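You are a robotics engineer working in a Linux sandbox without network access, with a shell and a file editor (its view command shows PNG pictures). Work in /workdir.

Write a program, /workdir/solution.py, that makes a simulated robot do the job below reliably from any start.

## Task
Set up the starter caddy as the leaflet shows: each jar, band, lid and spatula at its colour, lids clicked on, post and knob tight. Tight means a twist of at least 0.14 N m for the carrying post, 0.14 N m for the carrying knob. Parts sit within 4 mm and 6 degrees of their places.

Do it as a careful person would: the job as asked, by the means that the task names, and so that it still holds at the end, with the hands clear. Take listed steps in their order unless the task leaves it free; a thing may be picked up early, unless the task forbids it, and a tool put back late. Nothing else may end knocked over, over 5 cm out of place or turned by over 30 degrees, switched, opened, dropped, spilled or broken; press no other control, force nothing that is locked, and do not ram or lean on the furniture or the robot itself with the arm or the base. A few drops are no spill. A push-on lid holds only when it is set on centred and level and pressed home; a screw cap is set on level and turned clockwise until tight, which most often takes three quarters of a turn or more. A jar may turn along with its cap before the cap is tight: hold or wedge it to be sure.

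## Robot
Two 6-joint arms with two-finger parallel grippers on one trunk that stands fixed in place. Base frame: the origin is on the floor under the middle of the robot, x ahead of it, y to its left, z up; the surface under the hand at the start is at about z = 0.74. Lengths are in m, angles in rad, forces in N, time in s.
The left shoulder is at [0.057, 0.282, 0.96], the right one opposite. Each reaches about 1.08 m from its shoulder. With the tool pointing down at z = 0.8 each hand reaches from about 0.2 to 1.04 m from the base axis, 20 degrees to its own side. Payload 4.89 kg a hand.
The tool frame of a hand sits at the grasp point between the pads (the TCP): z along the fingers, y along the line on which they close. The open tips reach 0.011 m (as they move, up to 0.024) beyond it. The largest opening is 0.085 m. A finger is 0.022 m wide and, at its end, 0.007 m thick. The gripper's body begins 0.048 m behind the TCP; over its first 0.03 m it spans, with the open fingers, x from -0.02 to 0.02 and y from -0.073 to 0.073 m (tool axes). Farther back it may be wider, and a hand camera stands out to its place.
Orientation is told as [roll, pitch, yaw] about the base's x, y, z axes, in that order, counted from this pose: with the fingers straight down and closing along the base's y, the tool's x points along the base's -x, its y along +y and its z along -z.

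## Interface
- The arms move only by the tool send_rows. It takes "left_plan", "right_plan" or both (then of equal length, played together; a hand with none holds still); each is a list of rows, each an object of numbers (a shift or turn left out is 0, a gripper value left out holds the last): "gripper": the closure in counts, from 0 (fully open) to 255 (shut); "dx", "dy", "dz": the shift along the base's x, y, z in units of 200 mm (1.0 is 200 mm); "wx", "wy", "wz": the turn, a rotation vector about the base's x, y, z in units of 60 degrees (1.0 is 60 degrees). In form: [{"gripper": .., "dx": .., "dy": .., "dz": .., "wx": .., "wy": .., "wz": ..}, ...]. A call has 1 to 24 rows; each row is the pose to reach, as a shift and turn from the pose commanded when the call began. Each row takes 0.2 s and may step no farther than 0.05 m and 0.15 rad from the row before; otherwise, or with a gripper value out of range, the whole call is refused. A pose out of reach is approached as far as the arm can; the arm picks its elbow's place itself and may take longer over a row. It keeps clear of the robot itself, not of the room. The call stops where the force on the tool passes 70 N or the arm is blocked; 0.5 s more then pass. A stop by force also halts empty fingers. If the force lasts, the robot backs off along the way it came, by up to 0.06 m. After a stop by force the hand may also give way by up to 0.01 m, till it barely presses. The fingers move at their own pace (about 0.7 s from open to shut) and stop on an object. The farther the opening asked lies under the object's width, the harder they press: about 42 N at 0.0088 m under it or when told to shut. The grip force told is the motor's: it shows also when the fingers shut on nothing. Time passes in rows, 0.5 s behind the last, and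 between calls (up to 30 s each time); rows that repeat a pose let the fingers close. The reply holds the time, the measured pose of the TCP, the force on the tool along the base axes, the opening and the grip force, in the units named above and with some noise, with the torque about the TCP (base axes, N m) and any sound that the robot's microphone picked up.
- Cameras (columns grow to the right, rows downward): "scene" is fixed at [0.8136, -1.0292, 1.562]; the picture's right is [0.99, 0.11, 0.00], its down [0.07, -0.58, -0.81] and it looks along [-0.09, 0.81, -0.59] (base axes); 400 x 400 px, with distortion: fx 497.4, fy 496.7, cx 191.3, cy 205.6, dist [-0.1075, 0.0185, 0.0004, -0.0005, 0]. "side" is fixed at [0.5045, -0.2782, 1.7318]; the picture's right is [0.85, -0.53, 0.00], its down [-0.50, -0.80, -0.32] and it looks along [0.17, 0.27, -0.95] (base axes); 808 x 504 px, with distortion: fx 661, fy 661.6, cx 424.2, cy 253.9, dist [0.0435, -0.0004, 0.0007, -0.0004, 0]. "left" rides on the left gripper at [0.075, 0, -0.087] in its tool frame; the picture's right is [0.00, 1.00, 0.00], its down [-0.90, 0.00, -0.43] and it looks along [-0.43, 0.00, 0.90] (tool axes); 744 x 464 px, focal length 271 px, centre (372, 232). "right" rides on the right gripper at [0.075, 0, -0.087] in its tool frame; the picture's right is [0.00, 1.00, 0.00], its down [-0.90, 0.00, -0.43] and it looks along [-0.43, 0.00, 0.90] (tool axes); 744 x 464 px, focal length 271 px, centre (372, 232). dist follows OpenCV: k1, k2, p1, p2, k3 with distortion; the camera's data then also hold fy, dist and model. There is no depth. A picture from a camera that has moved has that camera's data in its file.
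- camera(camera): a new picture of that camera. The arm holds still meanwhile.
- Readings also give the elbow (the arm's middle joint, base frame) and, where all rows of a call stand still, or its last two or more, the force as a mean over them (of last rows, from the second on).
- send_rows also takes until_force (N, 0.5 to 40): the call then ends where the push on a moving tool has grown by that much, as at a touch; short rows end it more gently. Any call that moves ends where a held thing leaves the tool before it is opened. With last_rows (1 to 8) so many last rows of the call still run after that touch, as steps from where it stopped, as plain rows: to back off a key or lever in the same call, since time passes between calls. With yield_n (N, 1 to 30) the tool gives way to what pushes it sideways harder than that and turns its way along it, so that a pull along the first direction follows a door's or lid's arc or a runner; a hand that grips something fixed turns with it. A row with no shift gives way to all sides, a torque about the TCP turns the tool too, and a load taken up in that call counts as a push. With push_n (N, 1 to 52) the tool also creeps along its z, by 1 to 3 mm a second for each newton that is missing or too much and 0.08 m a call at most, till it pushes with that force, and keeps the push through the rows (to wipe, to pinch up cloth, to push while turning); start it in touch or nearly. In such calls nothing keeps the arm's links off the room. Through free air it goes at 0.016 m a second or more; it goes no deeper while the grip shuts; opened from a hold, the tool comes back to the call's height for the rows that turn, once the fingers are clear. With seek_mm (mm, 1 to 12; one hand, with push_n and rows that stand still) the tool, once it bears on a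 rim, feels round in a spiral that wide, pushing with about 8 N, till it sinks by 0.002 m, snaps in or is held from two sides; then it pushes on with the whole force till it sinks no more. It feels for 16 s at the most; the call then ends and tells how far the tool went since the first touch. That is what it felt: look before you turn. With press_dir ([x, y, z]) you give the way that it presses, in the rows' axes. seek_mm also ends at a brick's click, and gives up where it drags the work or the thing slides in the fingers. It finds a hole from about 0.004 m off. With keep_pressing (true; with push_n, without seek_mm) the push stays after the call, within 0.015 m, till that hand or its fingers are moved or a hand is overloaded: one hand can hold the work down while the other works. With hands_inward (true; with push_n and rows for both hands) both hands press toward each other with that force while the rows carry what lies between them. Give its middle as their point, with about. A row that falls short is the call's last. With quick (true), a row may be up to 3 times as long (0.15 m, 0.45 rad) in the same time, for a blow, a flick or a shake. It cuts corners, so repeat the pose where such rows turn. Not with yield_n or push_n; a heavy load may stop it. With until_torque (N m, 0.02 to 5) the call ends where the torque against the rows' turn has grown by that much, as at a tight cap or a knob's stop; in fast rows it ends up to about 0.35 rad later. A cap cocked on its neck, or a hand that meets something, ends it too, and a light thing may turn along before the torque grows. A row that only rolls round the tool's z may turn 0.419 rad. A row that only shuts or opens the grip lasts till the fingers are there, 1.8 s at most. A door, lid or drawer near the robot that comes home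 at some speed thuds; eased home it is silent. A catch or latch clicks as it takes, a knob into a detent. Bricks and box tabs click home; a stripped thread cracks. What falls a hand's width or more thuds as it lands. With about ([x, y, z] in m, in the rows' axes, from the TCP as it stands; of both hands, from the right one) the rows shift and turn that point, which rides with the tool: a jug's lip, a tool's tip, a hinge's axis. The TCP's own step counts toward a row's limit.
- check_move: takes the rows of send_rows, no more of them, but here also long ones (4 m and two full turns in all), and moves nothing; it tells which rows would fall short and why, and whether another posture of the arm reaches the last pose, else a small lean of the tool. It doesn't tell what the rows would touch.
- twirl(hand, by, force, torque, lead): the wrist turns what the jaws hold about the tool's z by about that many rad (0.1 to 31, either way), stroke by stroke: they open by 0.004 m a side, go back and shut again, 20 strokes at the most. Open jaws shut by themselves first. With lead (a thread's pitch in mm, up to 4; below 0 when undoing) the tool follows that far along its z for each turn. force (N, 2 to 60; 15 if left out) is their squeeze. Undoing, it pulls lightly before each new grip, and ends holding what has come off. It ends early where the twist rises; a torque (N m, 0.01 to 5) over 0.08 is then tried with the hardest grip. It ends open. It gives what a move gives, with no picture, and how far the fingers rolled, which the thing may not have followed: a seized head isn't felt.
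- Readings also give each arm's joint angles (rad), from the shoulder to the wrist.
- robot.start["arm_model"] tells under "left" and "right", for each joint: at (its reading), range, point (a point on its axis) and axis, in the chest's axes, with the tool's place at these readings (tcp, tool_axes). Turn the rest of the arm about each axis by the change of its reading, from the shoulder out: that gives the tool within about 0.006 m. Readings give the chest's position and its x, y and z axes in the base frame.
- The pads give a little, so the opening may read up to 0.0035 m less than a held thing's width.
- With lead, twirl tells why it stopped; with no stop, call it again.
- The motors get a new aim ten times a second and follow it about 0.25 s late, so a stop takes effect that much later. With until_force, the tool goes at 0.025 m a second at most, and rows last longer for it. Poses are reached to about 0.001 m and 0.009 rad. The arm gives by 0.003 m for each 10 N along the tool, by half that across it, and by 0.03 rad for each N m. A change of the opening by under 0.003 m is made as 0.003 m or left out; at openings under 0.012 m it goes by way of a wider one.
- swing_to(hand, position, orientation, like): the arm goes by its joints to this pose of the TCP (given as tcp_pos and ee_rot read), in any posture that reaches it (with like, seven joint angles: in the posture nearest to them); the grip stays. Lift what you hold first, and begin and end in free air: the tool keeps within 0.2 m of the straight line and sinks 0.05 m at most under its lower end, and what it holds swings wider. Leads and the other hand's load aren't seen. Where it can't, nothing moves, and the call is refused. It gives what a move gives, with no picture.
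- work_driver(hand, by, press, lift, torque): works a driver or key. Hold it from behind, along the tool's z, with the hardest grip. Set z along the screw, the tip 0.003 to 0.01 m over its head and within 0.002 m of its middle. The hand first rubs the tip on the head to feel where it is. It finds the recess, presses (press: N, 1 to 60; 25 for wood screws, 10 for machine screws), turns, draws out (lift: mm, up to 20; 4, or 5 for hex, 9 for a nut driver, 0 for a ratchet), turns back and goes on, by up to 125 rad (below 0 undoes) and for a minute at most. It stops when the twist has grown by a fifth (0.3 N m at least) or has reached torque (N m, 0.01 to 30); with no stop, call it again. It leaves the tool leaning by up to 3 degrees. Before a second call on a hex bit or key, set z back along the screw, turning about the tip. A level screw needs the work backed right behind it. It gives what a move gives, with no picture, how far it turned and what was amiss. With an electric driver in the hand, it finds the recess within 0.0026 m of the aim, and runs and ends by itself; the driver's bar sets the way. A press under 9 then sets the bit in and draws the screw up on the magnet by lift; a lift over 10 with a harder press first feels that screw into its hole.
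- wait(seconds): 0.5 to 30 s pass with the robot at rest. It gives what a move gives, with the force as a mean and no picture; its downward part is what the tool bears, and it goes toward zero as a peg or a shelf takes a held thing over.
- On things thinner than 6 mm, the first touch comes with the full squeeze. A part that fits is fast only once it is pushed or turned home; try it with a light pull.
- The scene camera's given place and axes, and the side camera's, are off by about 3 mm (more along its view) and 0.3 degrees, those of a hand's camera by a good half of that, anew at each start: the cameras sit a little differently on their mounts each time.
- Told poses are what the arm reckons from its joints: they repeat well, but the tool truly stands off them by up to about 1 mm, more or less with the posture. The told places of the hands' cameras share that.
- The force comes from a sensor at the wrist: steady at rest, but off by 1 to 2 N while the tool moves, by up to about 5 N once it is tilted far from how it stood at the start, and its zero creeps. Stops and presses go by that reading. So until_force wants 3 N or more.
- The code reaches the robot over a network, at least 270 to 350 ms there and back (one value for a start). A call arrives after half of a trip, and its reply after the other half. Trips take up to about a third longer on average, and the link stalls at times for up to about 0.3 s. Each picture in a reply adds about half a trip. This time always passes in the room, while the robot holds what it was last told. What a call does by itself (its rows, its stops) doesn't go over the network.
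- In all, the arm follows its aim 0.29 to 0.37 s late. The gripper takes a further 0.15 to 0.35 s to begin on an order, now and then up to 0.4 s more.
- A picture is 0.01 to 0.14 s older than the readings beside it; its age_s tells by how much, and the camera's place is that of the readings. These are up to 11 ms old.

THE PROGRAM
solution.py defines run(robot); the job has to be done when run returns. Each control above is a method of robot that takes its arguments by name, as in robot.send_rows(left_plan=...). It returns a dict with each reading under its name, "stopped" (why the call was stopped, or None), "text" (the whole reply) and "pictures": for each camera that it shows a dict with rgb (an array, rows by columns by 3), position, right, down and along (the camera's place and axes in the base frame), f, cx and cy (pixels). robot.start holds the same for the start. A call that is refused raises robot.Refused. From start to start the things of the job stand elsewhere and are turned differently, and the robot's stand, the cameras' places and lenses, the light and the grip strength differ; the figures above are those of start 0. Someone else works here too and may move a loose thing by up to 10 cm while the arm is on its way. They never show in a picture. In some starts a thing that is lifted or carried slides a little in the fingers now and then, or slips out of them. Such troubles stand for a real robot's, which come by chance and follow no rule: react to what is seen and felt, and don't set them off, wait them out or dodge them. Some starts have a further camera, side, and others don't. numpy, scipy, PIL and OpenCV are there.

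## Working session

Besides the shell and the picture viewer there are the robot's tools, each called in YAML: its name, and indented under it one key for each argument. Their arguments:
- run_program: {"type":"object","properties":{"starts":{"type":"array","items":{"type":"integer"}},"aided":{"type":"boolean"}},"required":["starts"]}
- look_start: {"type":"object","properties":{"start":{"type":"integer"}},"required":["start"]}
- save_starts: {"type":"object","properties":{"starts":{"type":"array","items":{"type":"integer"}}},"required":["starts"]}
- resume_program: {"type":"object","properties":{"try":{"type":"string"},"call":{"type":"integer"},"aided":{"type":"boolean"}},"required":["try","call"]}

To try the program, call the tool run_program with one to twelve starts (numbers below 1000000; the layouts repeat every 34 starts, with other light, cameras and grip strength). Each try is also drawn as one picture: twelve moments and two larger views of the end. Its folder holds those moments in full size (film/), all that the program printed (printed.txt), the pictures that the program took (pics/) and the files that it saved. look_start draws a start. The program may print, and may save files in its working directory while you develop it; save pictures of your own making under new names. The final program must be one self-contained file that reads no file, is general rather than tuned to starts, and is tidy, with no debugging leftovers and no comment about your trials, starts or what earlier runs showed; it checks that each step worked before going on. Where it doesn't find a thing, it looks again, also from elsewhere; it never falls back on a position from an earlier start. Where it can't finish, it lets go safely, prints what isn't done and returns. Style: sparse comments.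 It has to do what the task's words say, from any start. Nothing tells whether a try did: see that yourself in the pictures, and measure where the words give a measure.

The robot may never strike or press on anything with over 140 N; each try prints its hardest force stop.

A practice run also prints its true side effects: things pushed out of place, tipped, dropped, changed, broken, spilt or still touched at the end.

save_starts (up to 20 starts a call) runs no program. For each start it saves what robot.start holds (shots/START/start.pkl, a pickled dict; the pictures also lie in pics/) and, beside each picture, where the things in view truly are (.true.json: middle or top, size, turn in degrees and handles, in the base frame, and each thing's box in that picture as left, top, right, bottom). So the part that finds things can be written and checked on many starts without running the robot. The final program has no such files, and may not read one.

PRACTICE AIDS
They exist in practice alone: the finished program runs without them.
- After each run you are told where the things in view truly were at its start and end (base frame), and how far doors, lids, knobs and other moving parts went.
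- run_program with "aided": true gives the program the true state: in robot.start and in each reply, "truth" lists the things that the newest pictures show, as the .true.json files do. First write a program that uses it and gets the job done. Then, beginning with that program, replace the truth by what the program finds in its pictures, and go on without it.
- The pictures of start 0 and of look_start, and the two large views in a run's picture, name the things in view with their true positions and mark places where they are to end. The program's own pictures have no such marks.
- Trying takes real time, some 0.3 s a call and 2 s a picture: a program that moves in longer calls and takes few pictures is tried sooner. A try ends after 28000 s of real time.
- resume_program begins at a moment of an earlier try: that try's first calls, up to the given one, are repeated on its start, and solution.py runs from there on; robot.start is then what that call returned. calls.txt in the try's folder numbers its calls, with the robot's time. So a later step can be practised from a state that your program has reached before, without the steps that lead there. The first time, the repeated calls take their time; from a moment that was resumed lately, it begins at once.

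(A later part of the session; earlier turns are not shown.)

```bash
cd /workdir && cat src/40_world.py src/90_debug.py
```

```text
# ---------------------------------------------------------------- what stands where

STICKS = ("post", "spatula", "pen", "thermometer")
THREAD_TURNS, PITCH = {"post": 3, "knob": 6}, 1.25 * MM
HOVER = 0.012
LIKELY, SURE = 0.33, 0.45


def tilt_of(pose):
    return np.arccos(np.clip(pose.R[..., 2, 2], -1, 1))


def upright(pose):
    return tilt_of(pose) < 9 * DEG


class Seat:
    """Where a part's foot goes on the base, and how far it sinks in to get there."""

    def __init__(self, at, floor, mouth):
        self.place, self.depth = vec(*at, floor), mouth - floor


class World:
    def __init__(self):
        self.base, self.rack = make_base(), make_rack()
        self.post, self.knob, self.pen, self.thermometer = make_post(), make_knob(), make_pen(), make_thermometer()
        self.jars, self.bands, self.lids, self.spatulas = (
            [make(colour) for colour in COLOURS] for make in (make_jar, make_band, make_lid, make_spatula))
        self.steps = [[self.post], [self.knob], self.jars, self.bands, self.lids, self.spatulas, [self.pen, self.thermometer]]
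        self.parts = sum(self.steps, [])
        self.scenery, self.seated, self.homes, self.last_seen = [], {}, {}, {}
        self.heard = ""
        self.seats = {self.post: Seat((0, 0), 0.0315, 0.0405), self.knob: Seat((0, 0), 0.1608, 0.1655),
                      self.pen: Seat(PEN_HOLE, FLOOR_OF_HOLES, BASE_TOP),
                      self.thermometer: Seat(THERMOMETER_HOLE, FLOOR_OF_HOLES, BASE_TOP)}
        self.needs = {self.knob: self.post}
        for colour, jar, band, lid, spatula in zip(COLOURS, self.jars, self.bands, self.lids, self.spatulas):
            well = CORNERS[colour] * WELL
            self.seats[jar] = Seat(well, FLOOR_OF_WELLS, BASE_TOP)
            self.seats[band] = Seat(well, FLOOR_OF_WELLS + 0.04, FLOOR_OF_WELLS + 0.078)
            self.seats[lid] = Seat(well, FLOOR_OF_WELLS + 0.0663, FLOOR_OF_WELLS + 0.078)
            self.seats[spatula] = Seat(CORNERS[colour] * SPATULA_HOLE, FLOOR_OF_HOLES, BASE_TOP)
            self.needs.update({band: jar, lid: band})

    def goal(self, part):
        return self.base.pose @ Pose(self.seats[part].place)

    def in_place(self, part):
        local = self.goal(part).inverse() @ part.pose
        thread = THREAD_TURNS.get(part.kind, 0) * PITCH
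        return (length(local.apply(part.height / 2 * Z)[:2]) < 0.004 and -0.004 - thread < local.p[2] < 0.004
                and tilt_of(local) < 6 * DEG and (part.kind != "spatula" or abs(local.R[1, 0]) < math.sin(5 * DEG)))

    def put(self, part, pose):
        part.pose = pose
        self.homes.setdefault(part, pose)
        self.seated.pop(part, None)
        if self.in_place(part):
            self.seated[part] = self.base.pose.inverse() @ pose

    def lose(self, part):
        if part.pose:
            self.last_seen[part] = part.middle
        self.seated.pop(part, None)
        if part is not self.base:
            part.pose = None

    def set_base(self, pose):
        self.base.pose = pose
        for part, local in self.seated.items():
            part.pose = pose @ local

    def things(self, skip=()):
        return [thing for thing in [self.base, self.rack, *self.parts, *self.scenery] if thing.pose and thing not in skip]

    def loose(self, skip=()):
        return [part for part in self.parts if part.pose and part not in self.seated and part not in skip]

    def distance(self, points, skip=(), within=0.1):
        """How far each point is from the nearest thing, up to `within`."""
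        flat = points.reshape(-1, 3)
        best = np.broadcast_to(within, points.shape[:-1]).flatten()
        low, high = (flat - best[:, None]).min(0, initial=9), (flat + best[:, None]).max(0, initial=-9)
        for thing in self.things(skip):
            if (thing.pose.p + thing.extent > low).all() and (thing.pose.p - thing.extent < high).all():
                near = np.flatnonzero(length(flat - thing.pose.p) < thing.extent + best)
                best[near] = np.minimum(best[near], thing.distance(flat[near]))
        return best.reshape(points.shape[:-1])

    def gap(self, part, poses, skip=()):
        """The distance between other things and a part at each of the poses."""
        spheres = part.spheres()
        return (self.distance(poses.apply(spheres[:, :3]), (part, *skip), 0.05) - spheres[:, 3]).min(-1)

    def floor(self, points):
        """The height of the table, base or rack at these points."""
        level = points * (1, 1, 0) + (TABLE + 0.01) * Z
        return TABLE + np.maximum(BASE_TOP * (self.base.distance(level) < 0.006), RACK_TOP * (self.rack.distance(level) < 0.006))

    def lift_for(self, part):
        """How far a part has to rise to be clear of what it stands in or beside."""
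        lifts = np.arange(HOVER, 0.075, 0.002)
        return lifts[np.minimum(self.gap(part, part.pose.shifted(np.outer(lifts, Z))), 0.009).argmax()]

    def neighbour(self, part, within):
        """The loose part that is nearest to this one as it is lifted."""
        spheres = part.spheres()
        points = part.pose.shifted(0.005 * Z).apply(spheres[:, :3])
        gaps = {other: (other.distance(points) - spheres[:, 3]).min() for other in self.loose((part,))}
        return min((other for other in gaps if gaps[other] < within), key=gaps.get, default=None)

    def resting_places(self, part):
        """Poses, each with its depth, in which a part can be left for a new grasp."""
        if part in self.homes and self.rack.distance(self.homes[part].p + MM * Z) < 0:
            yield self.homes[part], RACK_TOP - FLOOR_OF_HOLES
        hull = cv2.convexHull(np.float32([home.p[:2] for home in self.homes.values()]))
        cells = np.array([cell for cell in grid(*WORK_AREA, 0.015).reshape(-1, 3)
                          if cv2.pointPolygonTest(hull, tuple(map(float, cell[:2])), True) > 0.015]).reshape(-1, 3)
        room = self.distance(cells + 0.01 * Z, (part,), 0.15)
        for _ in range(4 if len(cells) else 0):
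            spot = cells[room.argmax()]
            room[length(cells - spot) < 0.1] = 0
            poses = [Pose(spot)] if part.kind in ("post", "knob", "jar", "band", "lid") else []
            if not poses or part.pose.R[2, 2] < -0.3:
                slope, height = (9.3 * DEG, 0.0103) if part is self.thermometer else (0, part.solids[0][0])
                axes = spin(math.pi * spaced(8)) @ turn((math.pi / 2 - slope) * Y) @ spin(math.pi / 2)
                poses += [Pose(spot + height * Z - part.height / 2 * R[:, 2], R) for R in axes]
            yield from ((pose, 0.0) for pose in poses if self.gap(part, pose) > 0.012)

    def places_to_look(self, part):
        """Where a part was last seen, then spots all over the table in order of their distance from there."""
        known = np.array([pose.p for pose in (self.base.pose, self.rack.pose, *self.homes.values())])
        first = self.last_seen.get(part, known[0]) * (1, 1, 0) + TABLE * Z
        cells = grid(*WORK_AREA, 0.2).reshape(-1, 3)
        cells = cells[(length(cells[:, None] - known).min(1) < 0.15) & (self.distance(cells + 0.1 * Z, self.parts) > 0)]
        spots = np.vstack([first, cells[np.argsort(length(cells - first))]])
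        return spots + np.outer(self.floor(spots) - TABLE + 0.015, Z)

    def hiding(self, *skip):
        """A test for points that other things hide from an eye."""
        def hidden(points, eye):
            steps = np.minimum.outer(np.arange(0.004, 0.2, 0.006), length(eye - points))
            return (self.distance(points + steps[..., None] * unit(eye - points), (*skip, *self.bands), 0.01) < 0.0015).any(0)
        return hidden

    def vacant(self, part, margin=0.002):
        return lambda places: self.distance(places, (part,), 0.05) > margin

    def rivals(self, part):
        """Things that could be taken for this part."""
        rivals = [other for other in self.things((part,)) if other.clue and other.clue[0] == part.clue[0]] + self.scenery
        if part.colour:
            rivals.append(make_box(self.base.pose @ Pose((*CORNERS[part.colour] * LABEL, BASE_TOP)), LABEL_SIZE, 0))
        return rivals + [self.rack] * (part.clue[0] == "brown")

    def refine(self, part, pose, views, spread=None):
        """Fits a part to the pictures, as far as the way it rests leaves it free."""
        if spread is None and upright(pose):
            lean = 0.04 if part is self.thermometer else 0.005 * (part.kind in STICKS)
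            spread = vec(0.003, 0.003, 0, lean, lean, 0.05 * (part.kind == "spatula"))
        pivot = pose if upright(pose) else Pose(pose.apply(part.height / 2 * Z))
        return fit(part.outlines, pose, seeing(views, pose.apply(np.outer((0, 0.5, 1), Z) * part.height)),
                   vec(0.003, 0.003, 0.001, 0.03, 0.03, 0.05) if spread is None else spread, self.hiding(part), pivot)

    def merit(self, part, pose, views, unseen=0.13):
        lying = part is self.thermometer and pose.p[2] < TABLE + 0.02 and not upright(pose)
        outlines = [outline for outline in part.outlines if outline.exact or outline.filled] + (STEM_ON_TABLE if lying else [])
        gap = (1.5 if part.kind in STICKS else 2.5) * MM
        return likeness(outlines, Pose.stack([pose]), views, gap, self.hiding(part), unseen)[0]

    def holes(self, part):
        """Every pose in which the part could stand in or on something made for its kind."""
        if part.kind in ("band", "lid"):
            height = self.seats[part].place[2] - FLOOR_OF_WELLS
            return [jar.pose @ Pose(height * Z) for jar in self.jars if jar.pose]
        sunk = THREAD_TURNS.get(part.kind, 0) * PITCH
        return [self.goal(other).shifted(-down * Z) for other in self.parts if other.kind == part.kind for down in {0, sunk}]

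    def in_rack(self, part, views):
        slots = self.rack.pose @ Pose(grid((-0.002, -0.14), (0.002, 0.14), 2 * MM, FLOOR_OF_HOLES).reshape(-1, 3))
        others = [other.pose.p for other in self.things((part, self.rack))]
        return best_of(part.outlines, slots[length(slots.p[:, None] - others).min(1) > 0.025], views, 2 * MM)

    def search(self, part, views, area):
        """The pose of a part that agrees best with the pictures, and how well."""
        def room(points):
            return self.distance(points, (part,), 0.03)

        cleared = [view.without(self.rivals(part)) for view in views]
        turns = np.arange(0, 180, 6) * DEG if part.kind == "spatula" else (0.0,)
        natural = [best_of(part.outlines, around(pose, 2 * MM, MM, turns), views)[0] for pose in self.holes(part)]
        if part.kind in STICKS:
            natural.append(self.in_rack(part, views)[0])
        if part.kind in ("post", "knob", "jar", "band", "lid"):
            natural += [find_standing(part, cleared, area, self.vacant(part), TABLE + up)[0] for up in (0, BASE_TOP)]
        if part is self.thermometer:
            natural += find_stems(part, [view.without(self.things((part,))) for view in views], area, room)[:3]
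        odd = find_anyhow(part, cleared, area, room) if np.prod(area[1] - area[0]) < 0.3 else []
        found = [(0.0, None)]
        for pose, odds in [(pose, 1.0) for pose in natural if pose] + [(pose, 0.9) for pose in odd]:
            pose, quality = self.refine(part, pose, views, None if odds == 1 else np.repeat((0.003, 0.04), 3))
            odds *= ramp(unrest(part, Pose.stack([pose]), room)[0], 0.015, 0.004)
            odds *= ramp(self.gap(part, pose, (self.base, self.rack, self.post, *self.jars * (part.kind != "jar"))), -0.01, -0.003)
            found.append((odds * self.merit(part, pose, views) ** 0.7 * quality ** 0.3, pose))
            dbg('      cand', len(found), round(odds, 2), round(self.merit(part, pose, views), 2), round(quality, 2), mm(pose.p), round(tilt_of(pose) / DEG))  #DBG
        score, pose = max(found, key=lambda row: row[0])
        if part.kind == "band" and pose and pose.R[2, 2] < 0:
            pose = pose @ Pose(part.height * Z, DOWN)
        return pose, score

    def follow(self, part, views):
        """Finds a standing part that has been moved a little way. True if it was found."""
        pose, score = find_standing(part, views, square(part.pose.p, 0.13), self.vacant(part, 0.6 * part.radius))
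        if score > SURE:
            self.put(part, self.refine(part, pose, views)[0])
        return score > SURE

    def check_loose(self, views, skip):
        """Notices standing parts that are no longer where they were."""
        for part in self.loose(skip):
            if part.kind not in STICKS and upright(part.pose):
                points = part.pose.apply(part.spheres()[:, :3])
                clear = [view for view in views if view.open_at(view.project(points)).all()
                         and not self.hiding(part)(points, view.pose.p).any()]
                if clear and best_of(part.outlines, around(part.pose, 6 * MM, 2 * MM), clear)[1] < 0.15:
                    dbg('    missing', part.name)  #DBG
                    self.follow(part, views)

    def find_rack(self, views):
        tops = [find_standing(part, views, WORK_AREA, self.vacant(part), TABLE + FLOOR_OF_HOLES) for part in self.spatulas]
        tops = np.array([pose.p for pose, score in tops if score > SURE]).reshape(-1, 3)
        lines = [(np.sum(np.abs(np.cross(tops - a, unit(b - a))[:, 2]) < 0.008) + length(b - a), a, unit(b - a))
                 for a, b in itertools.combinations(tops, 2)]
        if not lines:
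            return
        _, middle, along = max(lines, key=lambda row: row[0])
        axes = spin(heading(along) - math.pi / 2)
        if (middle - self.base.pose.p) @ axes[:, 0] < 0:
            axes = spin(math.pi) @ axes
        places = middle - FLOOR_OF_HOLES * Z + np.outer(np.arange(-0.16, 0.16, 0.002), along)
        pose, score = best_of(self.rack.outlines, crossed(places, axes), views)
        if score > 0.2:
            self.rack.pose, _ = self.refine(self.rack, pose, views, ON_TABLE)
            self.fence_off(views)

    def fence_off(self, views):
        """Keeps the arms off the wall behind the leaflet and off the other kit, a row of things that ends in a green cup."""
        rack, cup = self.rack.pose, make_cup()
        cup.pose, score = find_standing(cup, views, square(rack.apply((0.12, 0.1, 0)), 0.085))
        end = rack.inverse().apply(cup.pose.p)[1] - 0.02 if score > LIKELY else 0.17
        back = rack.inverse().apply(self.scenery[0].pose.apply(0.1515 * Y))[1]
        self.scenery += [make_box(rack @ Pose((back + math.copysign(0.55, back)) * Y), (1.5, 0.5), 1.5),
                         make_box(rack @ Pose((0.16, (end - 0.2) / 2, 0)), (0.1, (end + 0.2) / 2), 0.07)] + [cup] * int(score > LIKELY)
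        dbg('cup', round(score, 2), round(end, 3))  #DBG

    def find_parts(self, views):
        for part in [*self.spatulas, self.post, self.pen]:
            pose, score = self.in_rack(part, views)
            dbg('found', part.name, round(score, 2))  #DBG
            if score > SURE:
                self.put(part, self.refine(part, pose, views, ON_TABLE * (1, 1, 0, 0, 0, 0))[0])
        for part in [*self.jars, *self.bands, *self.lids, self.knob]:
            pose, score = find_standing(part, views, WORK_AREA, self.vacant(part, 0.6 * part.radius))
            dbg('found', part.name, round(score, 2))  #DBG
            if score > LIKELY:
                self.put(part, self.refine(part, pose, views)[0])


import pickle, traceback, time as _time
_LOG, _JOB = [], []
def dbg(*a):
    with open('log.txt', 'a') as f: print(*a, file=f)
def mm(v): return np.round(np.asarray(v) * 1e3, 1).tolist()
def said(r): return [l for l in r['text'].split('\n') if not l.startswith(('time', 'left_', 'right_', 'chest', 'left joints', 'right joints'))]
def _state(world):
    return dict(parts={p.name: (p.pose.p, p.pose.R) for p in [world.base, world.rack] + world.parts if p.pose},
                scenery=[(q.pose.p, q.pose.R) for q in world.scenery if q.kind == 'leaflet'], seated=[p.name for p in world.seated],
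                boxes=[(q.pose.p, q.pose.R, q.solids) for q in world.scenery if q.kind != 'leaflet'])
def dump(world): pickle.dump(_state(world), open('world.pkl', 'wb'))
_picture = Arm.picture
def _pic(self):
    class Spy:
        def camera(_, camera):
            Spy.r = robot.camera(camera=camera); return Spy.r
    robot, self.robot = self.robot, Spy()
    try: v = _picture(self)
    finally: self.robot = robot
    r = Spy.r
    _LOG.append(dict(tag='', arm=self.name, tool=(self.tool.p, self.tool.R), opening=self.opening, mount=self.mount.copy(), time=self.reply['time'],
                     cam={k: x for k, x in r['pictures'][self.name].items() if k != 'rgb'}, truth=r.get('truth'), world=_state(self.world),
                     held=self.held and self.held.name, in_hand=self.held and (self.in_hand.p, self.in_hand.R)))
    v.entry = _LOG[-1]; v.index = len(_LOG) - 1
    return v
Arm.picture = _pic
def note(tag, view, part=None): view.entry['tag'] = tag + (' ' + part.name if part else '')
_NAMES = {'jar': 'starter jar', 'band': 'level band', 'spatula': 'jar spatula', 'lid': 'jar lid', 'pen': 'marker pen', 'thermometer': 'long thermometer', 'post': 'post', 'knob': 'knob'}
def off(part, pose, views):
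    if not pose: return ''
    c = pose.apply(part.height / 2 * Z)
    T = [t for v in views for t in v.entry['truth'] or [] if _NAMES[part.kind] in t['name'] and length(np.array(t['centre']) - c) < 0.03]
    if not T: return ''
    t = min(T, key=lambda t: length(np.array(t['centre']) - c))
    return f"TRUE-est {mm(np.array(t['centre']) - c)} tilt {t['tilt']}"
_read = Arm.read
def _rd(self, reply):
    s = [l for l in said(reply) if l.strip()] if 'text' in reply and reply is not self.robot.start else []
    if any('heard' in l or 'left the tool' in l or 'reach' in l or 'blocked' in l for l in s): dbg('    !', round(reply['time']), self.name, [l[:110] for l in s])
    _read(self, reply)
Arm.read = _rd
_run = run
def run(robot):
    t = _time.process_time()
    try: _run(robot)
    except Exception: dbg(traceback.format_exc()); print(traceback.format_exc()[-300:])
    finally: pickle.dump(_LOG, open('log.pkl', 'wb')); dbg('cpu', round(_time.process_time() - t))
```

```bash
cd /workdir && cat src/30_parts.py src/35_find.py
```

```text
# ---------------------------------------------------------------- the kit
# Each thing has its origin at its foot and z along its axis.

BASE_TOP, FLOOR_OF_WELLS, FLOOR_OF_HOLES, RACK_TOP = 0.028, 0.01, 0.006, 0.032
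CORNERS = {"blue": vec(1, -1), "green": vec(-1, -1), "yellow": vec(1, 1), "red": vec(-1, 1)}
WELL, SPATULA_HOLE, PEN_HOLE, THERMOMETER_HOLE = vec(0.05, 0.042), vec(0.103, 0.042), vec(0, 0.062), vec(0, -0.062)
LABEL, LABEL_SIZE = vec(0.068, 0.079), vec(0.044, 0.0065)
KNOB_PROFILE = np.array([(16.9, 2.8), (17, 21), (16.6, 22.5), (14.8, 25.3), (12.7, 28.1), (6, 31.5)]) * MM
DIAL = 0.105 * Z
LEAN_OF_LEAFLETS = 30 * DEG


class Part:
    """A thing with its looks, its solid form as (radius or half sizes, low, high) rows, and its last known pose."""

    def __init__(self, kind, colour, solids, outlines, clue=None):
        self.kind, self.colour, self.solids, self.outlines, self.clue = kind, colour, solids, outlines, clue
        self.name = f"{colour} {kind}" if colour else kind
        self.height = max(high for _, _, high in solids)
        self.radius = max(np.max(size) for size, _, _ in solids)
        self.extent = max(math.hypot(np.linalg.norm(size), max(-low, high)) for size, low, high in solids)
        self.pose = None

    @property
    def middle(self):
        return self.pose.apply(self.height / 2 * Z)

    def corners(self, margin):
        for size, low, high in self.solids:
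            outline = (np.add(size, margin) * list(CORNERS.values()) if np.ndim(size)
                       else (size + margin) * radial(math.pi * spaced(12))[:, :2])
            yield np.array([(x, y, z) for x, y in outline for z in (low, high + margin / 2)])

    def spheres(self):
        rows = []
        for size, low, high in self.solids:
            wide = np.max(size)
            r = min(wide, 0.0055)
            circle = (wide - r) * radial(math.pi * spaced(1 if wide == r else 4 if wide < 0.012 else 10))
            rows += [(x, y, z, r) for z in np.linspace(low + r, high - r, 1 + int((high - low) / 0.014)) for x, y, _ in circle]
        return np.array(rows)

    def distance(self, points):
        local = (points - self.pose.p) @ self.pose.R
        best = np.inf
        for size, low, high in self.solids:
            up = np.abs(local[..., 2] - (low + high) / 2) - (high - low) / 2
            if np.ndim(size):
                gaps = np.abs(local[..., :2]) - size
                out = length(np.maximum(gaps, 0)) + np.minimum(gaps.max(-1), 0)
            else:
                out = length(local[..., :2]) - size
            best = np.minimum(best, np.hypot(np.maximum(out, 0), np.maximum(up, 0)) + np.minimum(np.maximum(out, up), 0))
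        return best


def cylinder(radius, low, high, count=12):
    return [ring(radius, low, "foot", count=count), ring(radius, high, "top", count=count), sides(radius, low, high, 2)]


def shaft_end(radius):
    return Outline([ring(radius, 0, "foot", count=6, span=0.6), sides(radius, 0.003, 0.025, 4)], None, weight=0)


def make_base():
    labels = [Outline([block((*(s * LABEL - LABEL_SIZE), BASE_TOP), (*(s * LABEL + LABEL_SIZE), BASE_TOP), (8, 2, 0), flat=True)], colour)
              for colour, s in CORNERS.items()]
    wells = [ring(0.0272, BASE_TOP, at=s * WELL, count=20) for s in CORNERS.values()]
    holes = [ring(0.006, BASE_TOP, at=s * SPATULA_HOLE, count=10) for s in CORNERS.values()]
    holes += [ring(0.007, BASE_TOP, at=PEN_HOLE, count=10), ring(0.003, BASE_TOP, at=THERMOMETER_HOLE, count=6)]
    rim = block((-0.12, -0.088, 0), (0.12, 0.088, BASE_TOP), (10, 8, 0), span=0.95)
    return Part("base", None, [((0.12, 0.088), 0, BASE_TOP), (0.004, 0, 0.04)],
                labels + [Outline([rim], None, "plain"), Outline(wells, None, weight=0), Outline(holes, None, weight=0)])


def make_box(pose, size, height):
    box = Part("box", None, [(size, 0, height)], [])
    box.pose = pose
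    return box


def make_rack():
    rim = block((-0.028, -0.152, 0), (0.028, 0.152, RACK_TOP), (4, 14, 1), span=0.9)
    return Part("rack", None, [((0.028, 0.152), 0, RACK_TOP)], [Outline([rim], "brown", "plain")])


def make_leaflet():
    discs = [Outline([ring(0.011, 0, at=(0.101, -0.1045) + s * (0.0195, 0.017), count=8)], colour) for colour, s in CORNERS.items()]
    return Part("leaflet", None, [((0.21, 0.1515), -0.17, 0)], discs)


def make_cup():
    return Part("cup", None, [(0.026, 0, 0.04)], [Outline(cylinder(0.0255, 0.001, 0.039), "green")], ("green", 0.02, 0.05))


def make_jar(colour):
    sleeve = [ring(0.0264, 0.0012, "foot"), sides(0.0264, 0.003, 0.038, 6)]
    return Part("jar", colour, [(0.02625, 0, 0.04), (0.024, 0.04, 0.078)],
                [Outline(sleeve, colour, weight=2), Outline([ring(0.0225, 0.0395, "foot", span=0.8)], None, colour, exact=False),
                 Outline([on_axis(0.045, 0.06, 3)], "dough", "dough")], (colour, 0.012, 0.05))


def make_band(colour):
    hole = [ring(0.0243, 0.0103, "foot", count=8, span=0.6), ring(0.0243, 0.0013, "top", count=8, span=0.6)]
    return Part("band", colour, [(0.029, 0, 0.012)],
                [Outline(cylinder(0.0291, 0.0012, 0.0106), colour), Outline(hole, None, colour)], (colour, 0.006, 0.05))


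def make_lid(colour):
    return Part("lid", colour, [(0.0275, 0, 0.016)],
                [Outline(cylinder(0.0274, 0.0004, 0.015), colour, weight=2), Outline([on_axis(0.004, 0.012, 3)], colour, colour)],
                (colour, 0.008, 0.04))


def make_knob():
    return Part("knob", None, [(0.017, 0, 0.032)],
                [Outline([barrel(KNOB_PROFILE)], "brown", weight=2), Outline([on_axis(0.006, 0.024, 3)], "brown", "brown"),
                 Outline([barrel(KNOB_PROFILE)], "brown", "plain", exact=False)], ("brown", 0.015, 0.025))


def make_post():
    head = [ring(0.011, 0.1239, "top", count=12), ring(0.0034, 0.1357, "top", count=8, span=0.8)]
    return Part("post", None, [(0.011, 0, 0.124), (0.004, 0.124, 0.136)],
                [Outline([on_axis(0.04, 0.11)], "brown", "brown"), Outline([sides(0.011, 0.035, 0.12, 10)], "brown"),
                 Outline(head, None, weight=0.5), shaft_end(0.011)], ("brown", 0.09, 0.015))


def make_spatula(colour):
    blade = [plate((0.0075, 0.0024, 0.092), (0.0103, 0.0024, 0.099), 3), plate((0.0108, 0.0024, 0.102), (0.0108, 0.0024, 0.126), 4),
             plate((0.005, 0.0024, 0.1316), (0, 0.0024, 0.1316), 3)]
    return Part("spatula", colour, [(0.0055, 0, 0.096), ((0.011, 0.003), 0.09, 0.132)],
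                [Outline([on_axis(0.1, 0.124)], colour, colour), Outline([on_axis(0.04, 0.08)], "wood", "wood"),
                 Outline(blade, colour, weight=2), Outline([sides(0.0055, 0.03, 0.086, 8)], None, weight=0.5), shaft_end(0.0055)],
                (colour, 0.112, 0.008))


def make_pen():
    return Part("pen", None, [(0.0065, 0, 0.084), (0.007, 0.084, 0.128)],
                [Outline([on_axis(0.09, 0.118)], "dark", "dark"), Outline([on_axis(0.04, 0.075)], "plain", "plain"),
                 Outline([sides(0.007, 0.088, 0.122, 8), ring(0.0067, 0.1259, "top", count=6)], "dark"),
                 Outline([sides(0.0067, 0.03, 0.078, 8)], None, weight=0.5), shaft_end(0.0067)],
                ("dark", 0.104, 0.008))


def make_thermometer():
    dial = [ring(0.018, 0.1005, "foot", count=10), sides(0.018, 0.101, 0.108, 2), ring(0.0172, 0.1098, count=16)]
    return Part("thermometer", None, [(0.0025, 0, 0.1), (0.018, 0.1, 0.11)],
                [Outline([on_axis(0.1, 0.108, 2)], "plain", "plain", 0.5), Outline(dial, None, weight=2),
                 Outline([under_dial(sides(0.0023, 0.03, 0.088, 10))], None),
                 Outline([under_dial(sides(0.0022, 0.008, 0.028, 4))], None, weight=0)],
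                ("plain", 0.105, 0.03))


STEM_ON_TABLE = [Outline([on_axis(0.008, 0.085, 8)], "metal", "metal"), Outline([sides(0.011, 0.005, 0.08, 4)], "bare", "bare", 0.5)]


# ---------------------------------------------------------------- finding things

WORK_AREA = vec(0.2, -0.62), vec(1.2, 0.62)
ON_TABLE = vec(0.01, 0.01, 0, 0, 0, 0.1)


def grid(low, high, step, height=TABLE):
    xs, ys = np.arange(low[0], high[0] + 1e-6, step), np.arange(low[1], high[1] + 1e-6, step)
    return np.stack([*np.meshgrid(xs, ys), np.full((len(ys), len(xs)), height)], -1)


def square(middle, half):
    return middle[:2] - half, middle[:2] + half


def coverage(views, mask, points):
    """How much the pictures show of one colour at these points."""
    total, seen = 0, 0.5
    for view in views:
        pixels = view.project(points)
        shown = view.open_at(pixels)
        total, seen = total + shown * view.mask_at(mask, pixels), seen + shown
    return total / seen


def promising(views, mask, area, height, size, step, most, allowed=None):
    """The places at one height where a patch of a colour and size stands out most."""
    cells = grid(*area, step, height)
    share, wide = coverage(views, mask, cells), int(size / step) // 2 * 2 + 1
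    share = (cv2.blur(share, (wide, wide)) - 0.7 * cv2.blur(share, (2 * wide + 5, 2 * wide + 5))).ravel()
    cells = cells.reshape(-1, 3)[np.argsort(-share)[:min((share > 0.02).sum(), 8 * most)]]
    return (cells[allowed(cells)] if allowed else cells)[:most]


def crossed(places, rotations, anchor=0.0):
    """Every rotation at every place, which lies on the thing's axis at the height `anchor`."""
    rotations = np.tile(rotations, (len(places), 1, 1)).reshape(-1, 3, 3)
    return Pose(np.repeat(places, len(rotations) // max(1, len(places)), 0) - anchor * rotations[:, :, 2], rotations)


def scores_of(outlines, poses, views, gap=2.5 * MM):
    chunks = [likeness(outlines, poses[k:k + 2000], views, gap) for k in range(0, len(poses.p) if views else 0, 2000)]
    return np.concatenate(chunks) if chunks else np.zeros(len(poses.p))


def best_of(outlines, poses, views, gap=2.5 * MM):
    scores = scores_of(outlines, poses, views, gap)
    return (poses[scores.argmax()], scores.max()) if len(scores) else (None, 0.0)


def around(pose, span, step, turns=(0.0,), anchor=0.0):
    middle = pose.apply(anchor * Z)
    return crossed(grid(middle - span, middle + span, step, middle[2]).reshape(-1, 3), spin(np.array(turns)) @ pose.R, anchor)


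def seeing(views, points):
    return [view for view in views if view.open_at(view.project(np.atleast_2d(points))).any()]


def find_base(base, views, area=WORK_AREA):
    places = promising(views, "wood", area, TABLE + BASE_TOP, 0.17, 8 * MM, 60) - BASE_TOP * Z
    pose, score = best_of(base.outlines, crossed(places, spin(np.arange(0, 360, 5) * DEG)), views, 5 * MM)
    if pose:
        pose, score = best_of(base.outlines, around(pose, 8 * MM, 2 * MM, np.arange(-4, 5) * DEG), views)
    return pose, score


def find_standing(part, views, area, allowed=None, floor=TABLE, axes=np.eye(3)):
    mask, anchor, size = part.clue
    places = promising(views, mask, area, floor + anchor, size, 3 * MM if size < 0.02 else 4 * MM, 900, allowed)
    pose, score = best_of(part.outlines, crossed(places, axes, anchor), seeing(views, places))
    return best_of(part.outlines, around(pose, 3 * MM, 1.5 * MM), views) if pose else (None, 0.0)


def find_stems(part, views, area, room):
    """The likeliest poses of the thermometer on the table, best first; `room` gives the distance to other things."""
    outlines, spheres, found = part.outlines + STEM_ON_TABLE, part.spheres(), []
    for height, slope in ((0.0095, 9.3 * DEG), (0.0158, 2.5 * DEG)):
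        places = promising(views, "metal", area, TABLE + height, 0.004, 3 * MM, 900, lambda at: room(at) > 0)
        chosen = seeing(views, places)
        poses = crossed(places, spin(np.arange(0, 360, 6) * DEG) @ turn((math.pi / 2 - slope) * Y), 0.05)
        poses = poses[np.argsort(-scores_of(STEM_ON_TABLE[:1], poses, chosen))[:5000]]
        poses = poses[(room(poses.apply(spheres[:, :3])) - spheres[:, 3]).min(1, initial=1) > -3 * MM]
        scores = scores_of(outlines, poses, chosen)
        for _ in range(6):
            if scores.max(initial=0) > 0:
                pose = poses[scores.argmax()]
                scores[(length(poses.p - pose.p) < 0.015) & (poses.R[:, :, 2] @ pose.R[:, 2] > 0.95)] = 0
                for span, step, wide in ((9 * MM, 3 * MM, 3 * DEG), (2 * MM, MM, DEG)):
                    pose, score = best_of(outlines, around(pose, span, step, np.arange(-2, 3) * wide, 0.05), chosen, 1.5 * MM)
                found.append((score, pose))
    return [pose for _, pose in sorted(found, key=lambda row: -row[0])]


def directions(step):
    """Rotations that point z every way, about `step` apart, with y level."""
    rows = [spin(math.pi * spaced(math.ceil(2 * math.pi * math.sin(tilt) / step))) @ turn(tilt * Y)
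            for tilt in np.arange(step / 2, math.pi, step)]
    return np.concatenate(rows)


def unrest(part, poses, room):
    """How far each pose is from one in which the part rests on something, without being in the table."""
    spheres = part.spheres()
    centres = poses.apply(spheres[:, :3])
    over_table = centres[..., 2] - TABLE - spheres[:, 3]
    gaps = np.maximum(0, np.minimum(room(centres) - spheres[:, 3], over_table))
    beside = (centres - centres.mean(1, keepdims=True)) @ radial(math.pi * spaced(8)).T
    return np.maximum((gaps[..., None] + 0.5 * np.maximum(0, -beside)).min(1).max(1), -over_table.min(1))


def find_anyhow(part, views, area, room):
    """The likeliest poses of a part that may lie or lean in any way; `room` gives the distance to other things."""
    mask, anchor, size = part.clue
    step, random = 4 * MM, np.random.default_rng(0)
    cells = np.stack([grid(*area, step, height) for height in TABLE + np.arange(0.003, 0.14, step)])
    share, wide = coverage(views, mask, cells), round(size / step) // 2 * 2 + 1
    share = uniform_filter(share, wide, mode="nearest") - 0.7 * uniform_filter(share, 2 * wide + 5, mode="nearest")
    peaks = (share == maximum_filter(share, 7)) & (share > 0.03)
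    peaks = cells[peaks][np.argsort(-share[peaks])[:6]]
    rotations = directions(12 * DEG if size > 0.02 else 8 * DEG)
    if part.kind == "spatula":
        rotations = np.concatenate([rotations @ spin(roll * DEG) for roll in (30, 90, 150)])
    starts, shift = [], max(3 * MM, size / 7)
    for peak in peaks:
        poses = crossed(peak + shift * np.vstack([np.zeros(3), np.eye(3), -np.eye(3)]), rotations, anchor)
        poses = poses[unrest(part, poses, room) < 0.01]
        scores = scores_of(part.outlines, poses, seeing(views, peak), max(2 * MM, size / 10))
        for _ in range(3 if len(scores) else 0):
            starts.append((scores.max(), poses[scores.argmax()]))
            scores[poses.R[:, :, 2] @ starts[-1][1].R[:, 2] > 0.85] = 0
    found = []
    for _, pose in sorted(starts, key=lambda row: -row[0])[:6]:
        for scale in (1.5, 1, 1, 0.7, 0.5, 0.35, 0.25, 0.15):
            jitter = random.normal(size=(400, 6)) * scale * np.linspace(0, 1, 400)[:, None]
            poses = pose @ Pose(anchor * Z + jitter[:, :3] * shift, turn(jitter[:, 3:] * 10 * DEG)) @ Pose(-anchor * Z)
            scores = scores_of(part.outlines, poses, views, max(1.5 * MM, scale * size / 15))
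            pose = poses[np.argmax(scores * ramp(unrest(part, poses, room), 0.04, 0.003))]
        found.append(pose)
    return found


def fit_held(part, pose, view, doubt, hidden):
    """The pose of a part in the fingers, in which it may have slid down or turned; `doubt` is that of its place across."""
    pads = view.tool @ Pose(0.008 * Z)
    rock = 0.022 if part.kind in ("spatula", "thermometer") else 0.002
    best, quality = fit(part.outlines, pose, [view], vec(doubt, 0.0005, 0.0003, rock, 0.002, 0), hidden, pads)
    guesses = [(down, 0, vec(max(doubt, 0.001), 0.0005, 0.002, rock, 0.004, 0)) for down in (0.002, 0.0045, 0.007, 0.011)]
    guesses += [(down, angle * DEG, vec(0.0015, 0.0005, 0.002, rock, 0.04, 0))
                for angle in (-3, 3, -7, 7, -12, 12, -18, 18) for down in (0.0, 0.004, 0.008)]

    def unlikely(down, angle):
        return 0.04 + 8 * abs(down) + 0.1 * (abs(angle) > DEG) + 0.6 * abs(angle)

    for down, angle, spread in guesses:
        if quality + unlikely(down, angle) < 0.95:
            start = (pads.nudged(vec(0, 0, 0, 0, angle, 0)) @ pads.inverse() @ pose).shifted(-down * Z)
            moved, share = fit(part.outlines, start, [view], spread, hidden, pads)
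            share -= unlikely(moved.p[2] - pose.p[2], length(turn_between(pose.R, moved.R)))
            if share > quality:
                best, quality = moved, share
    return best, quality


def swung_to_tip(pose, view):
    """Swings a held thermometer about its dial till its tip lies where the stem ends in the picture."""
    tip, dial = view.project(pose.apply(np.array([0 * DIAL, DIAL])))
    along, scale = unit(tip - dial), view.f / length(pose.p - view.pose.p)
    steps = np.arange(max(-35, 45 - length(tip - dial)), 35, 0.5)
    if len(steps) < 90:
        return pose
    across = np.append(np.linspace(-1.6, 1.6, 5) * MM * scale, vec(-1, 1) * (2.2 * MM * scale + 2))
    pixels = tip + np.outer(across, along[::-1] * (1, -1))[:, None] + np.outer(steps, along)
    colour = np.log(np.maximum(view.sample(pixels), 1e-3))
    colour -= 0.5 * colour.mean(-1, keepdims=True)
    sides_of_stem = np.concatenate([colour[5:], colour[5:].mean(0, keepdims=True)])
    distinct = length(colour[:5, None] - sides_of_stem).min(1).max(0) + 0.01
    stem = np.clip(2 * np.log(distinct / min(0.2, 2 * np.percentile(distinct, 20))), -0.6, 1)
    stem[~view.open_at(pixels[2])] = -0.3
    angles, pivot = np.arange(-20, 20, 0.1), Pose(pose.apply(DIAL), view.tool.R)
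    poses = pivot @ Pose(np.zeros(3), turn(np.outer(angles * DEG, Y))) @ pivot.inverse() @ pose
    covered = np.interp((view.project(poses.p) - tip) @ along, steps + 0.25, np.cumsum(stem) / 2)
    return poses[np.argmax(covered - np.log1p((angles / 0.7) ** 2))]


def raised_points(views):
    """Textured spots that two pictures agree on, in space."""
    sift, features = cv2.SIFT_create(1200, contrastThreshold=0.02), []
    for view in views:
        keys, looks = sift.detectAndCompute(cv2.cvtColor(view.rgb, cv2.COLOR_RGB2GRAY), view.free)
        if len(keys) > 10:
            features.append((view.pose.p, view.rays(np.array([key.pt for key in keys])), unit(np.sqrt(looks))))
    points = [np.zeros((0, 3))]
    for (eye, rays, looks), (other_eye, other_rays, other_looks) in itertools.combinations(features, 2):
        apart = other_eye - eye
        alike = (np.abs(unit(np.cross(rays, apart)) @ other_rays.T) < 0.012) * (looks @ other_looks.T)
        match, best = alike.argmax(1), alike.max(1)
        alike[np.arange(len(match)), match] = 0
        cos = dot(rays, other_rays[match])
        depth = (rays @ apart - cos * (other_rays[match] @ apart)) / (1 - cos ** 2 + 1e-9)
        good = (best > 0.88) & (1 - best < 0.7 * (1 - alike.max(1))) & (cos < 0.99) & (depth > 0.08)
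        points.append((eye + rays * depth[:, None])[good])
    points = np.vstack(points)
    return points[(points[:, 2] > TABLE + 0.035) & (points[:, 2] < TABLE + 0.3)]


def leaning_plane(points, headings):
    """The leaflet's plane with the most points on it (x along its foot, y up its face), and those points' x."""
    backward = radial(headings)
    depth = backward @ points.T - (points[:, 2] - TABLE) * math.tan(LEAN_OF_LEAFLETS)
    votes = np.array([np.histogram(row, 500, (0, 2))[0] for row in depth], np.float32)
    way, step = np.unravel_index(cv2.blur(votes, (3, 1)).argmax(), votes.shape)
    plane = Pose(backward[way] * (step + 0.5) * 0.004 + TABLE * Z,
                 spin(headings[way] - math.pi / 2) @ turn((math.pi / 2 - LEAN_OF_LEAFLETS) * X))

    def moved(x):
        return Pose(plane.p + x[0] * backward[way], spin(x[1]) @ plane.R)

    plane = moved(adjust(lambda x: moved(x).inverse().apply(points)[:, 2] / MM, vec(0.02, 0.03), np.zeros(2), 4, 5))
    local = plane.inverse().apply(points)
    return plane @ Pose(0.1515 * Y), local[np.abs(local[:, 2]) < 0.006, 0]


def find_leaflets(views):
    """The caddy's leaflet, placed by its coloured top view, and any other that stands in line with it."""
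    points = raised_points(views)
    plane, spread = leaning_plane(points, np.arange(-90, 91) * DEG)
    if len(spread) < 25:
        return []
    first = make_leaflet()
    first.pose, _ = best_of(first.outlines, plane @ Pose(np.outer(np.median(spread) + np.arange(-0.2, 0.2, 0.002), X)), views)
    leaflets, local = [first], first.pose.inverse().apply(points)
    for side in (-1, 1):
        beside = points[(side * local[:, 0] > 0.24) & (np.abs(local[:, 2]) < 0.15)]
        plane, spread = leaning_plane(beside, heading(-first.pose.R[:, 2]) + np.arange(-12, 13) * DEG)
        if len(spread) >= 8:
            leaflets.append(make_leaflet())
            leaflets[-1].pose = plane @ Pose((np.sort(spread * side)[1] + 0.17) * side * X)
    return leaflets
```

```bash
cd /workdir && ls runs/019_start53 && grep -v "cand\|^found\|gripped\|  base" runs/019_start53/log.txt | sed -n '1,400p' | grep -n "thermometer t" | head; grep -v "cand\|^found\|gripped" runs/019_start53/log.txt | awk '/^pen t/{f=1} f' | head -90 | cut -c1-220
```

```text
calls.txt
film
film.png
log.txt
pics
printed.txt
solution.py
world.pkl
154:thermometer t 1366 right lean 109 w 36.0 54.0 cost 6.6 HALFWAY
162:thermometer t 1464 right lean 105 w 36.0 54.0 cost 6.4 HALFWAY
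170:thermometer t 1563 right lean 105 w 36.0 54.0 cost 6.2 HALFWAY
185:thermometer t 1752 right lean 0 w 36.0 54.0 cost 0.0 
192:thermometer t 1837 right lean 0 w 36.0 54.0 cost 0.1 
pen t 1320 right lean 0 w 14.0 32.0 cost 0.0 
  sight 108 0.8 0.85 [-0.4, 0.4, 0.0] tilt [2.4, -2.7]
  hold 110 0.93 [-0.6, 0.5, 0.0] 0.0 TRUE-est [-0.9, 0.1, -0.2] tilt 0
  hold 111 0.94 [-0.0, 0.2, 0.1] 0.0 TRUE-est [-0.4, -0.0, 0.2] tilt 1
  base 0.98 [-0.0, -0.1] -0.0
  probe [0.0, 0.0] [0.1, -0.5] 4 True height -0.1 of 22.0 [0.3, -0.4] [0.6, -0.1, 0.6]
  base 0.92 [-0.0, 0.1] 0.1
  confirm pen 112 0.55 0.87 [0.2, -0.3, 0.3] [2.9, 0.5] mid [0.5, 0.0]  TRUE-est [-0.4, -0.0, -0.3] tilt 0
thermometer t 1366 right lean 109 w 36.0 54.0 cost 6.6 HALFWAY
  sight 113 0.72 0.77 [-1.1, 0.6, 0.9] tilt [980.0, -114.2]
  hold 115 0.59 [-0.3, 0.4, -0.0] 0.5 TRUE-est [-0.3, 0.6, 0.0] tilt 81
TROUBLE the right arm fell short: stopped in row 6 (right hand): the force on the tool passed its limit at 71 N (the readings are from after the stop); the commanded pose is now the measured one
  hold 116 0.1 [0.6, -0.5, 1.9] 0.1 
  probe [0.0, 0.0] [-0.4, -0.3] 4 True height -2.3 of 0.0 [-0.3, 0.0] [0.5, -0.6, 0.3]
  locate thermometer [993.0, -89.2, 755.0] [117, 118, 119] 0.75 [960.2, -181.1, 741.6]
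  close [117, 118, 119, 120, 121] 0.72 [960.4, -181.5, 742.2] 82 TRUE-est [0.3, 0.1, -0.2] tilt 81
thermometer t 1464 right lean 105 w 36.0 54.0 cost 6.4 HALFWAY
  sight 122 0.66 0.69 [-0.2, -0.4, -0.2] tilt [645.0, 748.3]
  hold 124 0.71 [0.4, 0.5, -0.1] 0.5 TRUE-est [0.2, 0.2, -0.1] tilt 81
TROUBLE the right arm fell short: stopped in row 9 (right hand): the force on the tool passed its limit at 106 N (the readings are from after the stop); the commanded pose is now the measured one
  hold 125 0.09 [1.0, 0.5, 1.1] 0.4 
  probe [0.0, 0.0] [0.2, 0.1] 4 True height -4.5 of 0.0 [0.4, 0.1] [0.6, -0.4, 0.2]
  locate thermometer [995.7, -140.7, 755.0] [126, 127, 128] 0.44 [991.3, -201.9, 740.5]
  close [126, 127, 128, 129, 130] 0.52 [942.5, -170.7, 743.2] 82 TRUE-est [-5.2, 1.8, 17.2] tilt 102
thermometer t 1563 right lean 105 w 36.0 54.0 cost 6.2 HALFWAY
  sight 131 0.63 0.39 [-1.2, 1.0, 1.0] tilt [772.4, 622.1]
  hold 133 0.46 [-0.7, 0.1, 0.0] 0.1 TRUE-est [-5.4, 0.4, 16.1] tilt 102
  hold 134 0.03 [-0.0, 0.0, -0.0] 0.2 
TROUBLE the right arm fell short: out of reach
  hold 135 0.17 [0.7, 0.5, 1.3] 0.4 
  swing 18.4 
TROUBLE in put back the thermometer cannot be set down as it is held
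  locate thermometer [983.0, -133.0, 755.0] [136, 137, 138] 0.41 [913.3, -162.2, 746.0]
  close [136, 137, 138, 139, 140] 0.42 [806.8, -277.5, 746.0] 1 
  locate thermometer [1000.0, -220.0, 755.0] [141, 142, 143] 0.47 [1089.2, -46.7, 741.8]
  close [141, 142, 143, 144, 145] 0.4 [1089.7, -47.4, 741.9] 81 
  locate thermometer [1000.0, -20.0, 755.0] [146, 147, 148] 0.32 [933.7, -146.7, 746.0]
  locate thermometer [800.0, -220.0, 755.0] [149, 150, 151] 0.5 [819.5, -264.5, 746.0]
  close [149, 150, 151, 152, 153] 0.46 [810.6, -272.2, 746.0] 1 
thermometer t 1752 right lean 0 w 36.0 54.0 cost 0.0 
  sight 154 0.37 0.37 [0.4, 0.5, -0.0] tilt [2.7, -0.2]
TROUBLE the thermometer was not between the fingers
  locate thermometer [811.2, -271.7, 787.0] [156, 157, 158] 0.42 [932.8, -183.6, 754.5]
  close [156, 157, 158, 159, 160] 0.4 [841.6, -264.2, 766.1] 58 
  locate thermometer [800.0, -220.0, 755.0] [161, 162, 163] 0.46 [820.0, -264.0, 746.0]
  close [161, 162, 163, 164, 165] 0.46 [810.5, -272.3, 746.0] 0 
thermometer t 1837 right lean 0 w 36.0 54.0 cost 0.1 
  sight 166 0.24 0.49 [0.4, 1.1, 0.0] tilt [5.4, -18.2]
TROUBLE the thermometer is not where it was
  locate thermometer [810.9, -272.5, 787.0] [168, 169, 170] 0.45 [924.5, -116.1, 753.3]
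  close [168, 169, 170, 171, 172] 0.44 [1103.4, -157.9, 741.8] 81 
  locate thermometer [800.0, -220.0, 755.0] [173, 174, 175] 0.45 [816.1, -267.9, 746.0]
  close [173, 174, 175, 176, 177] 0.44 [816.6, -267.0, 746.0] 1 
  locate thermometer [800.0, -420.0, 755.0] [178, 179, 180] 0.43 [1023.4, -506.1, 767.6]
  close [178, 179, 180, 181, 182] 0.47 [1078.3, -417.1, 740.1] 80 
TROUBLE no hand can take the thermometer
  base 0.26 [-138.6, 70.6] 64.4
TROUBLE the base is not where it was
  LOOKS SKIPPED 1
TROUBLE the base was not found
  confirm knob 183 0.08 0.05 [-0.6, 0.2, -0.1] [-4.1, 0.4] mid [-0.6, -0.3]  
TROUBLE the knob is not in its seat
  confirm blue lid 183 0.03 0.0 [0.0, 0.0, 0.0] [-0.0, -0.0] mid [-0.0, -0.0]  
TROUBLE the blue lid is not in its seat
  confirm green lid 183 0.03 0.0 [0.0, 0.0, 0.0] [0.0, -0.0] mid [0.0, 0.0]  
TROUBLE the green lid is not in its seat
  confirm yellow lid 183 0.03 0.0 [0.0, 0.0, 0.0] [0.0, -0.0] mid [0.0, 0.0]  
TROUBLE the yellow lid is not in its seat
  confirm red lid 183 0.03 0.0 [0.0, 0.0, 0.0] [-0.0, -0.0] mid [0.0, -0.0]  
TROUBLE the red lid is not in its seat
  confirm blue spatula 183 0.02 0.0 [0.0, 0.0, 0.0] [-0.0, 0.0] mid [-0.0, -0.0] 0 
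TROUBLE the blue spatula is not in its seat
  confirm green spatula 183 0.03 0.16 [0.6, -0.0, -0.0] [10.0, -0.7] mid [1.0, 0.8] 0 
TROUBLE the green spatula is not in its seat
  confirm yellow spatula 183 0.02 0.0 [0.0, 0.0, 0.0] [-0.0, 0.0] mid [-0.0, -0.0] 0 
TROUBLE the yellow spatula is not in its seat
  confirm red spatula 183 0.02 0.11 [-0.8, 0.2, -0.0] [-18.6, 8.3] mid [-2.0, -0.8] 0 
TROUBLE the red spatula is not in its seat
  confirm pen 183 0.06 0.0 [0.0, 0.0, 0.0] [0.0, 0.0] mid [-0.0, 0.0]  
TROUBLE the pen is not in its seat
  locate knob [634.0, -23.1, 783.0] [231, 232, 233] 0.3 [532.3, 139.9, 740.0]
  locate knob [600.0, -20.0, 783.0] [234, 235, 236] 0.44 [441.8, -156.6, 745.4]
  close [234, 235, 236, 237, 238] 0.28 [375.9, -160.3, 750.5] 52 
  locate knob [800.0, -20.0, 755.0] [239, 240, 241] 0.27 [637.5, -6.9, 875.0]
  locate knob [600.0, -220.0, 755.0] [242, 243, 244] 0.34 [455.1, -221.6, 769.6]
  close [242, 243, 244, 245, 246] 0.25 [437.4, -230.9, 753.4] 74 
  locate knob [600.0, 180.0, 755.0] [247, 248, 249] 0.31 [442.3, 157.9, 738.0]
  locate knob [400.0, -20.0, 755.0] [250, 251, 252] 0.35 [328.3, 138.1, 740.0]
  close [250, 251, 252, 253, 254] 0.33 [311.9, 135.0, 753.4] 89 
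  locate knob [800.0, -220.0, 755.0] [255, 256, 257] 0.49 [633.9, -379.8, 775.8]
```

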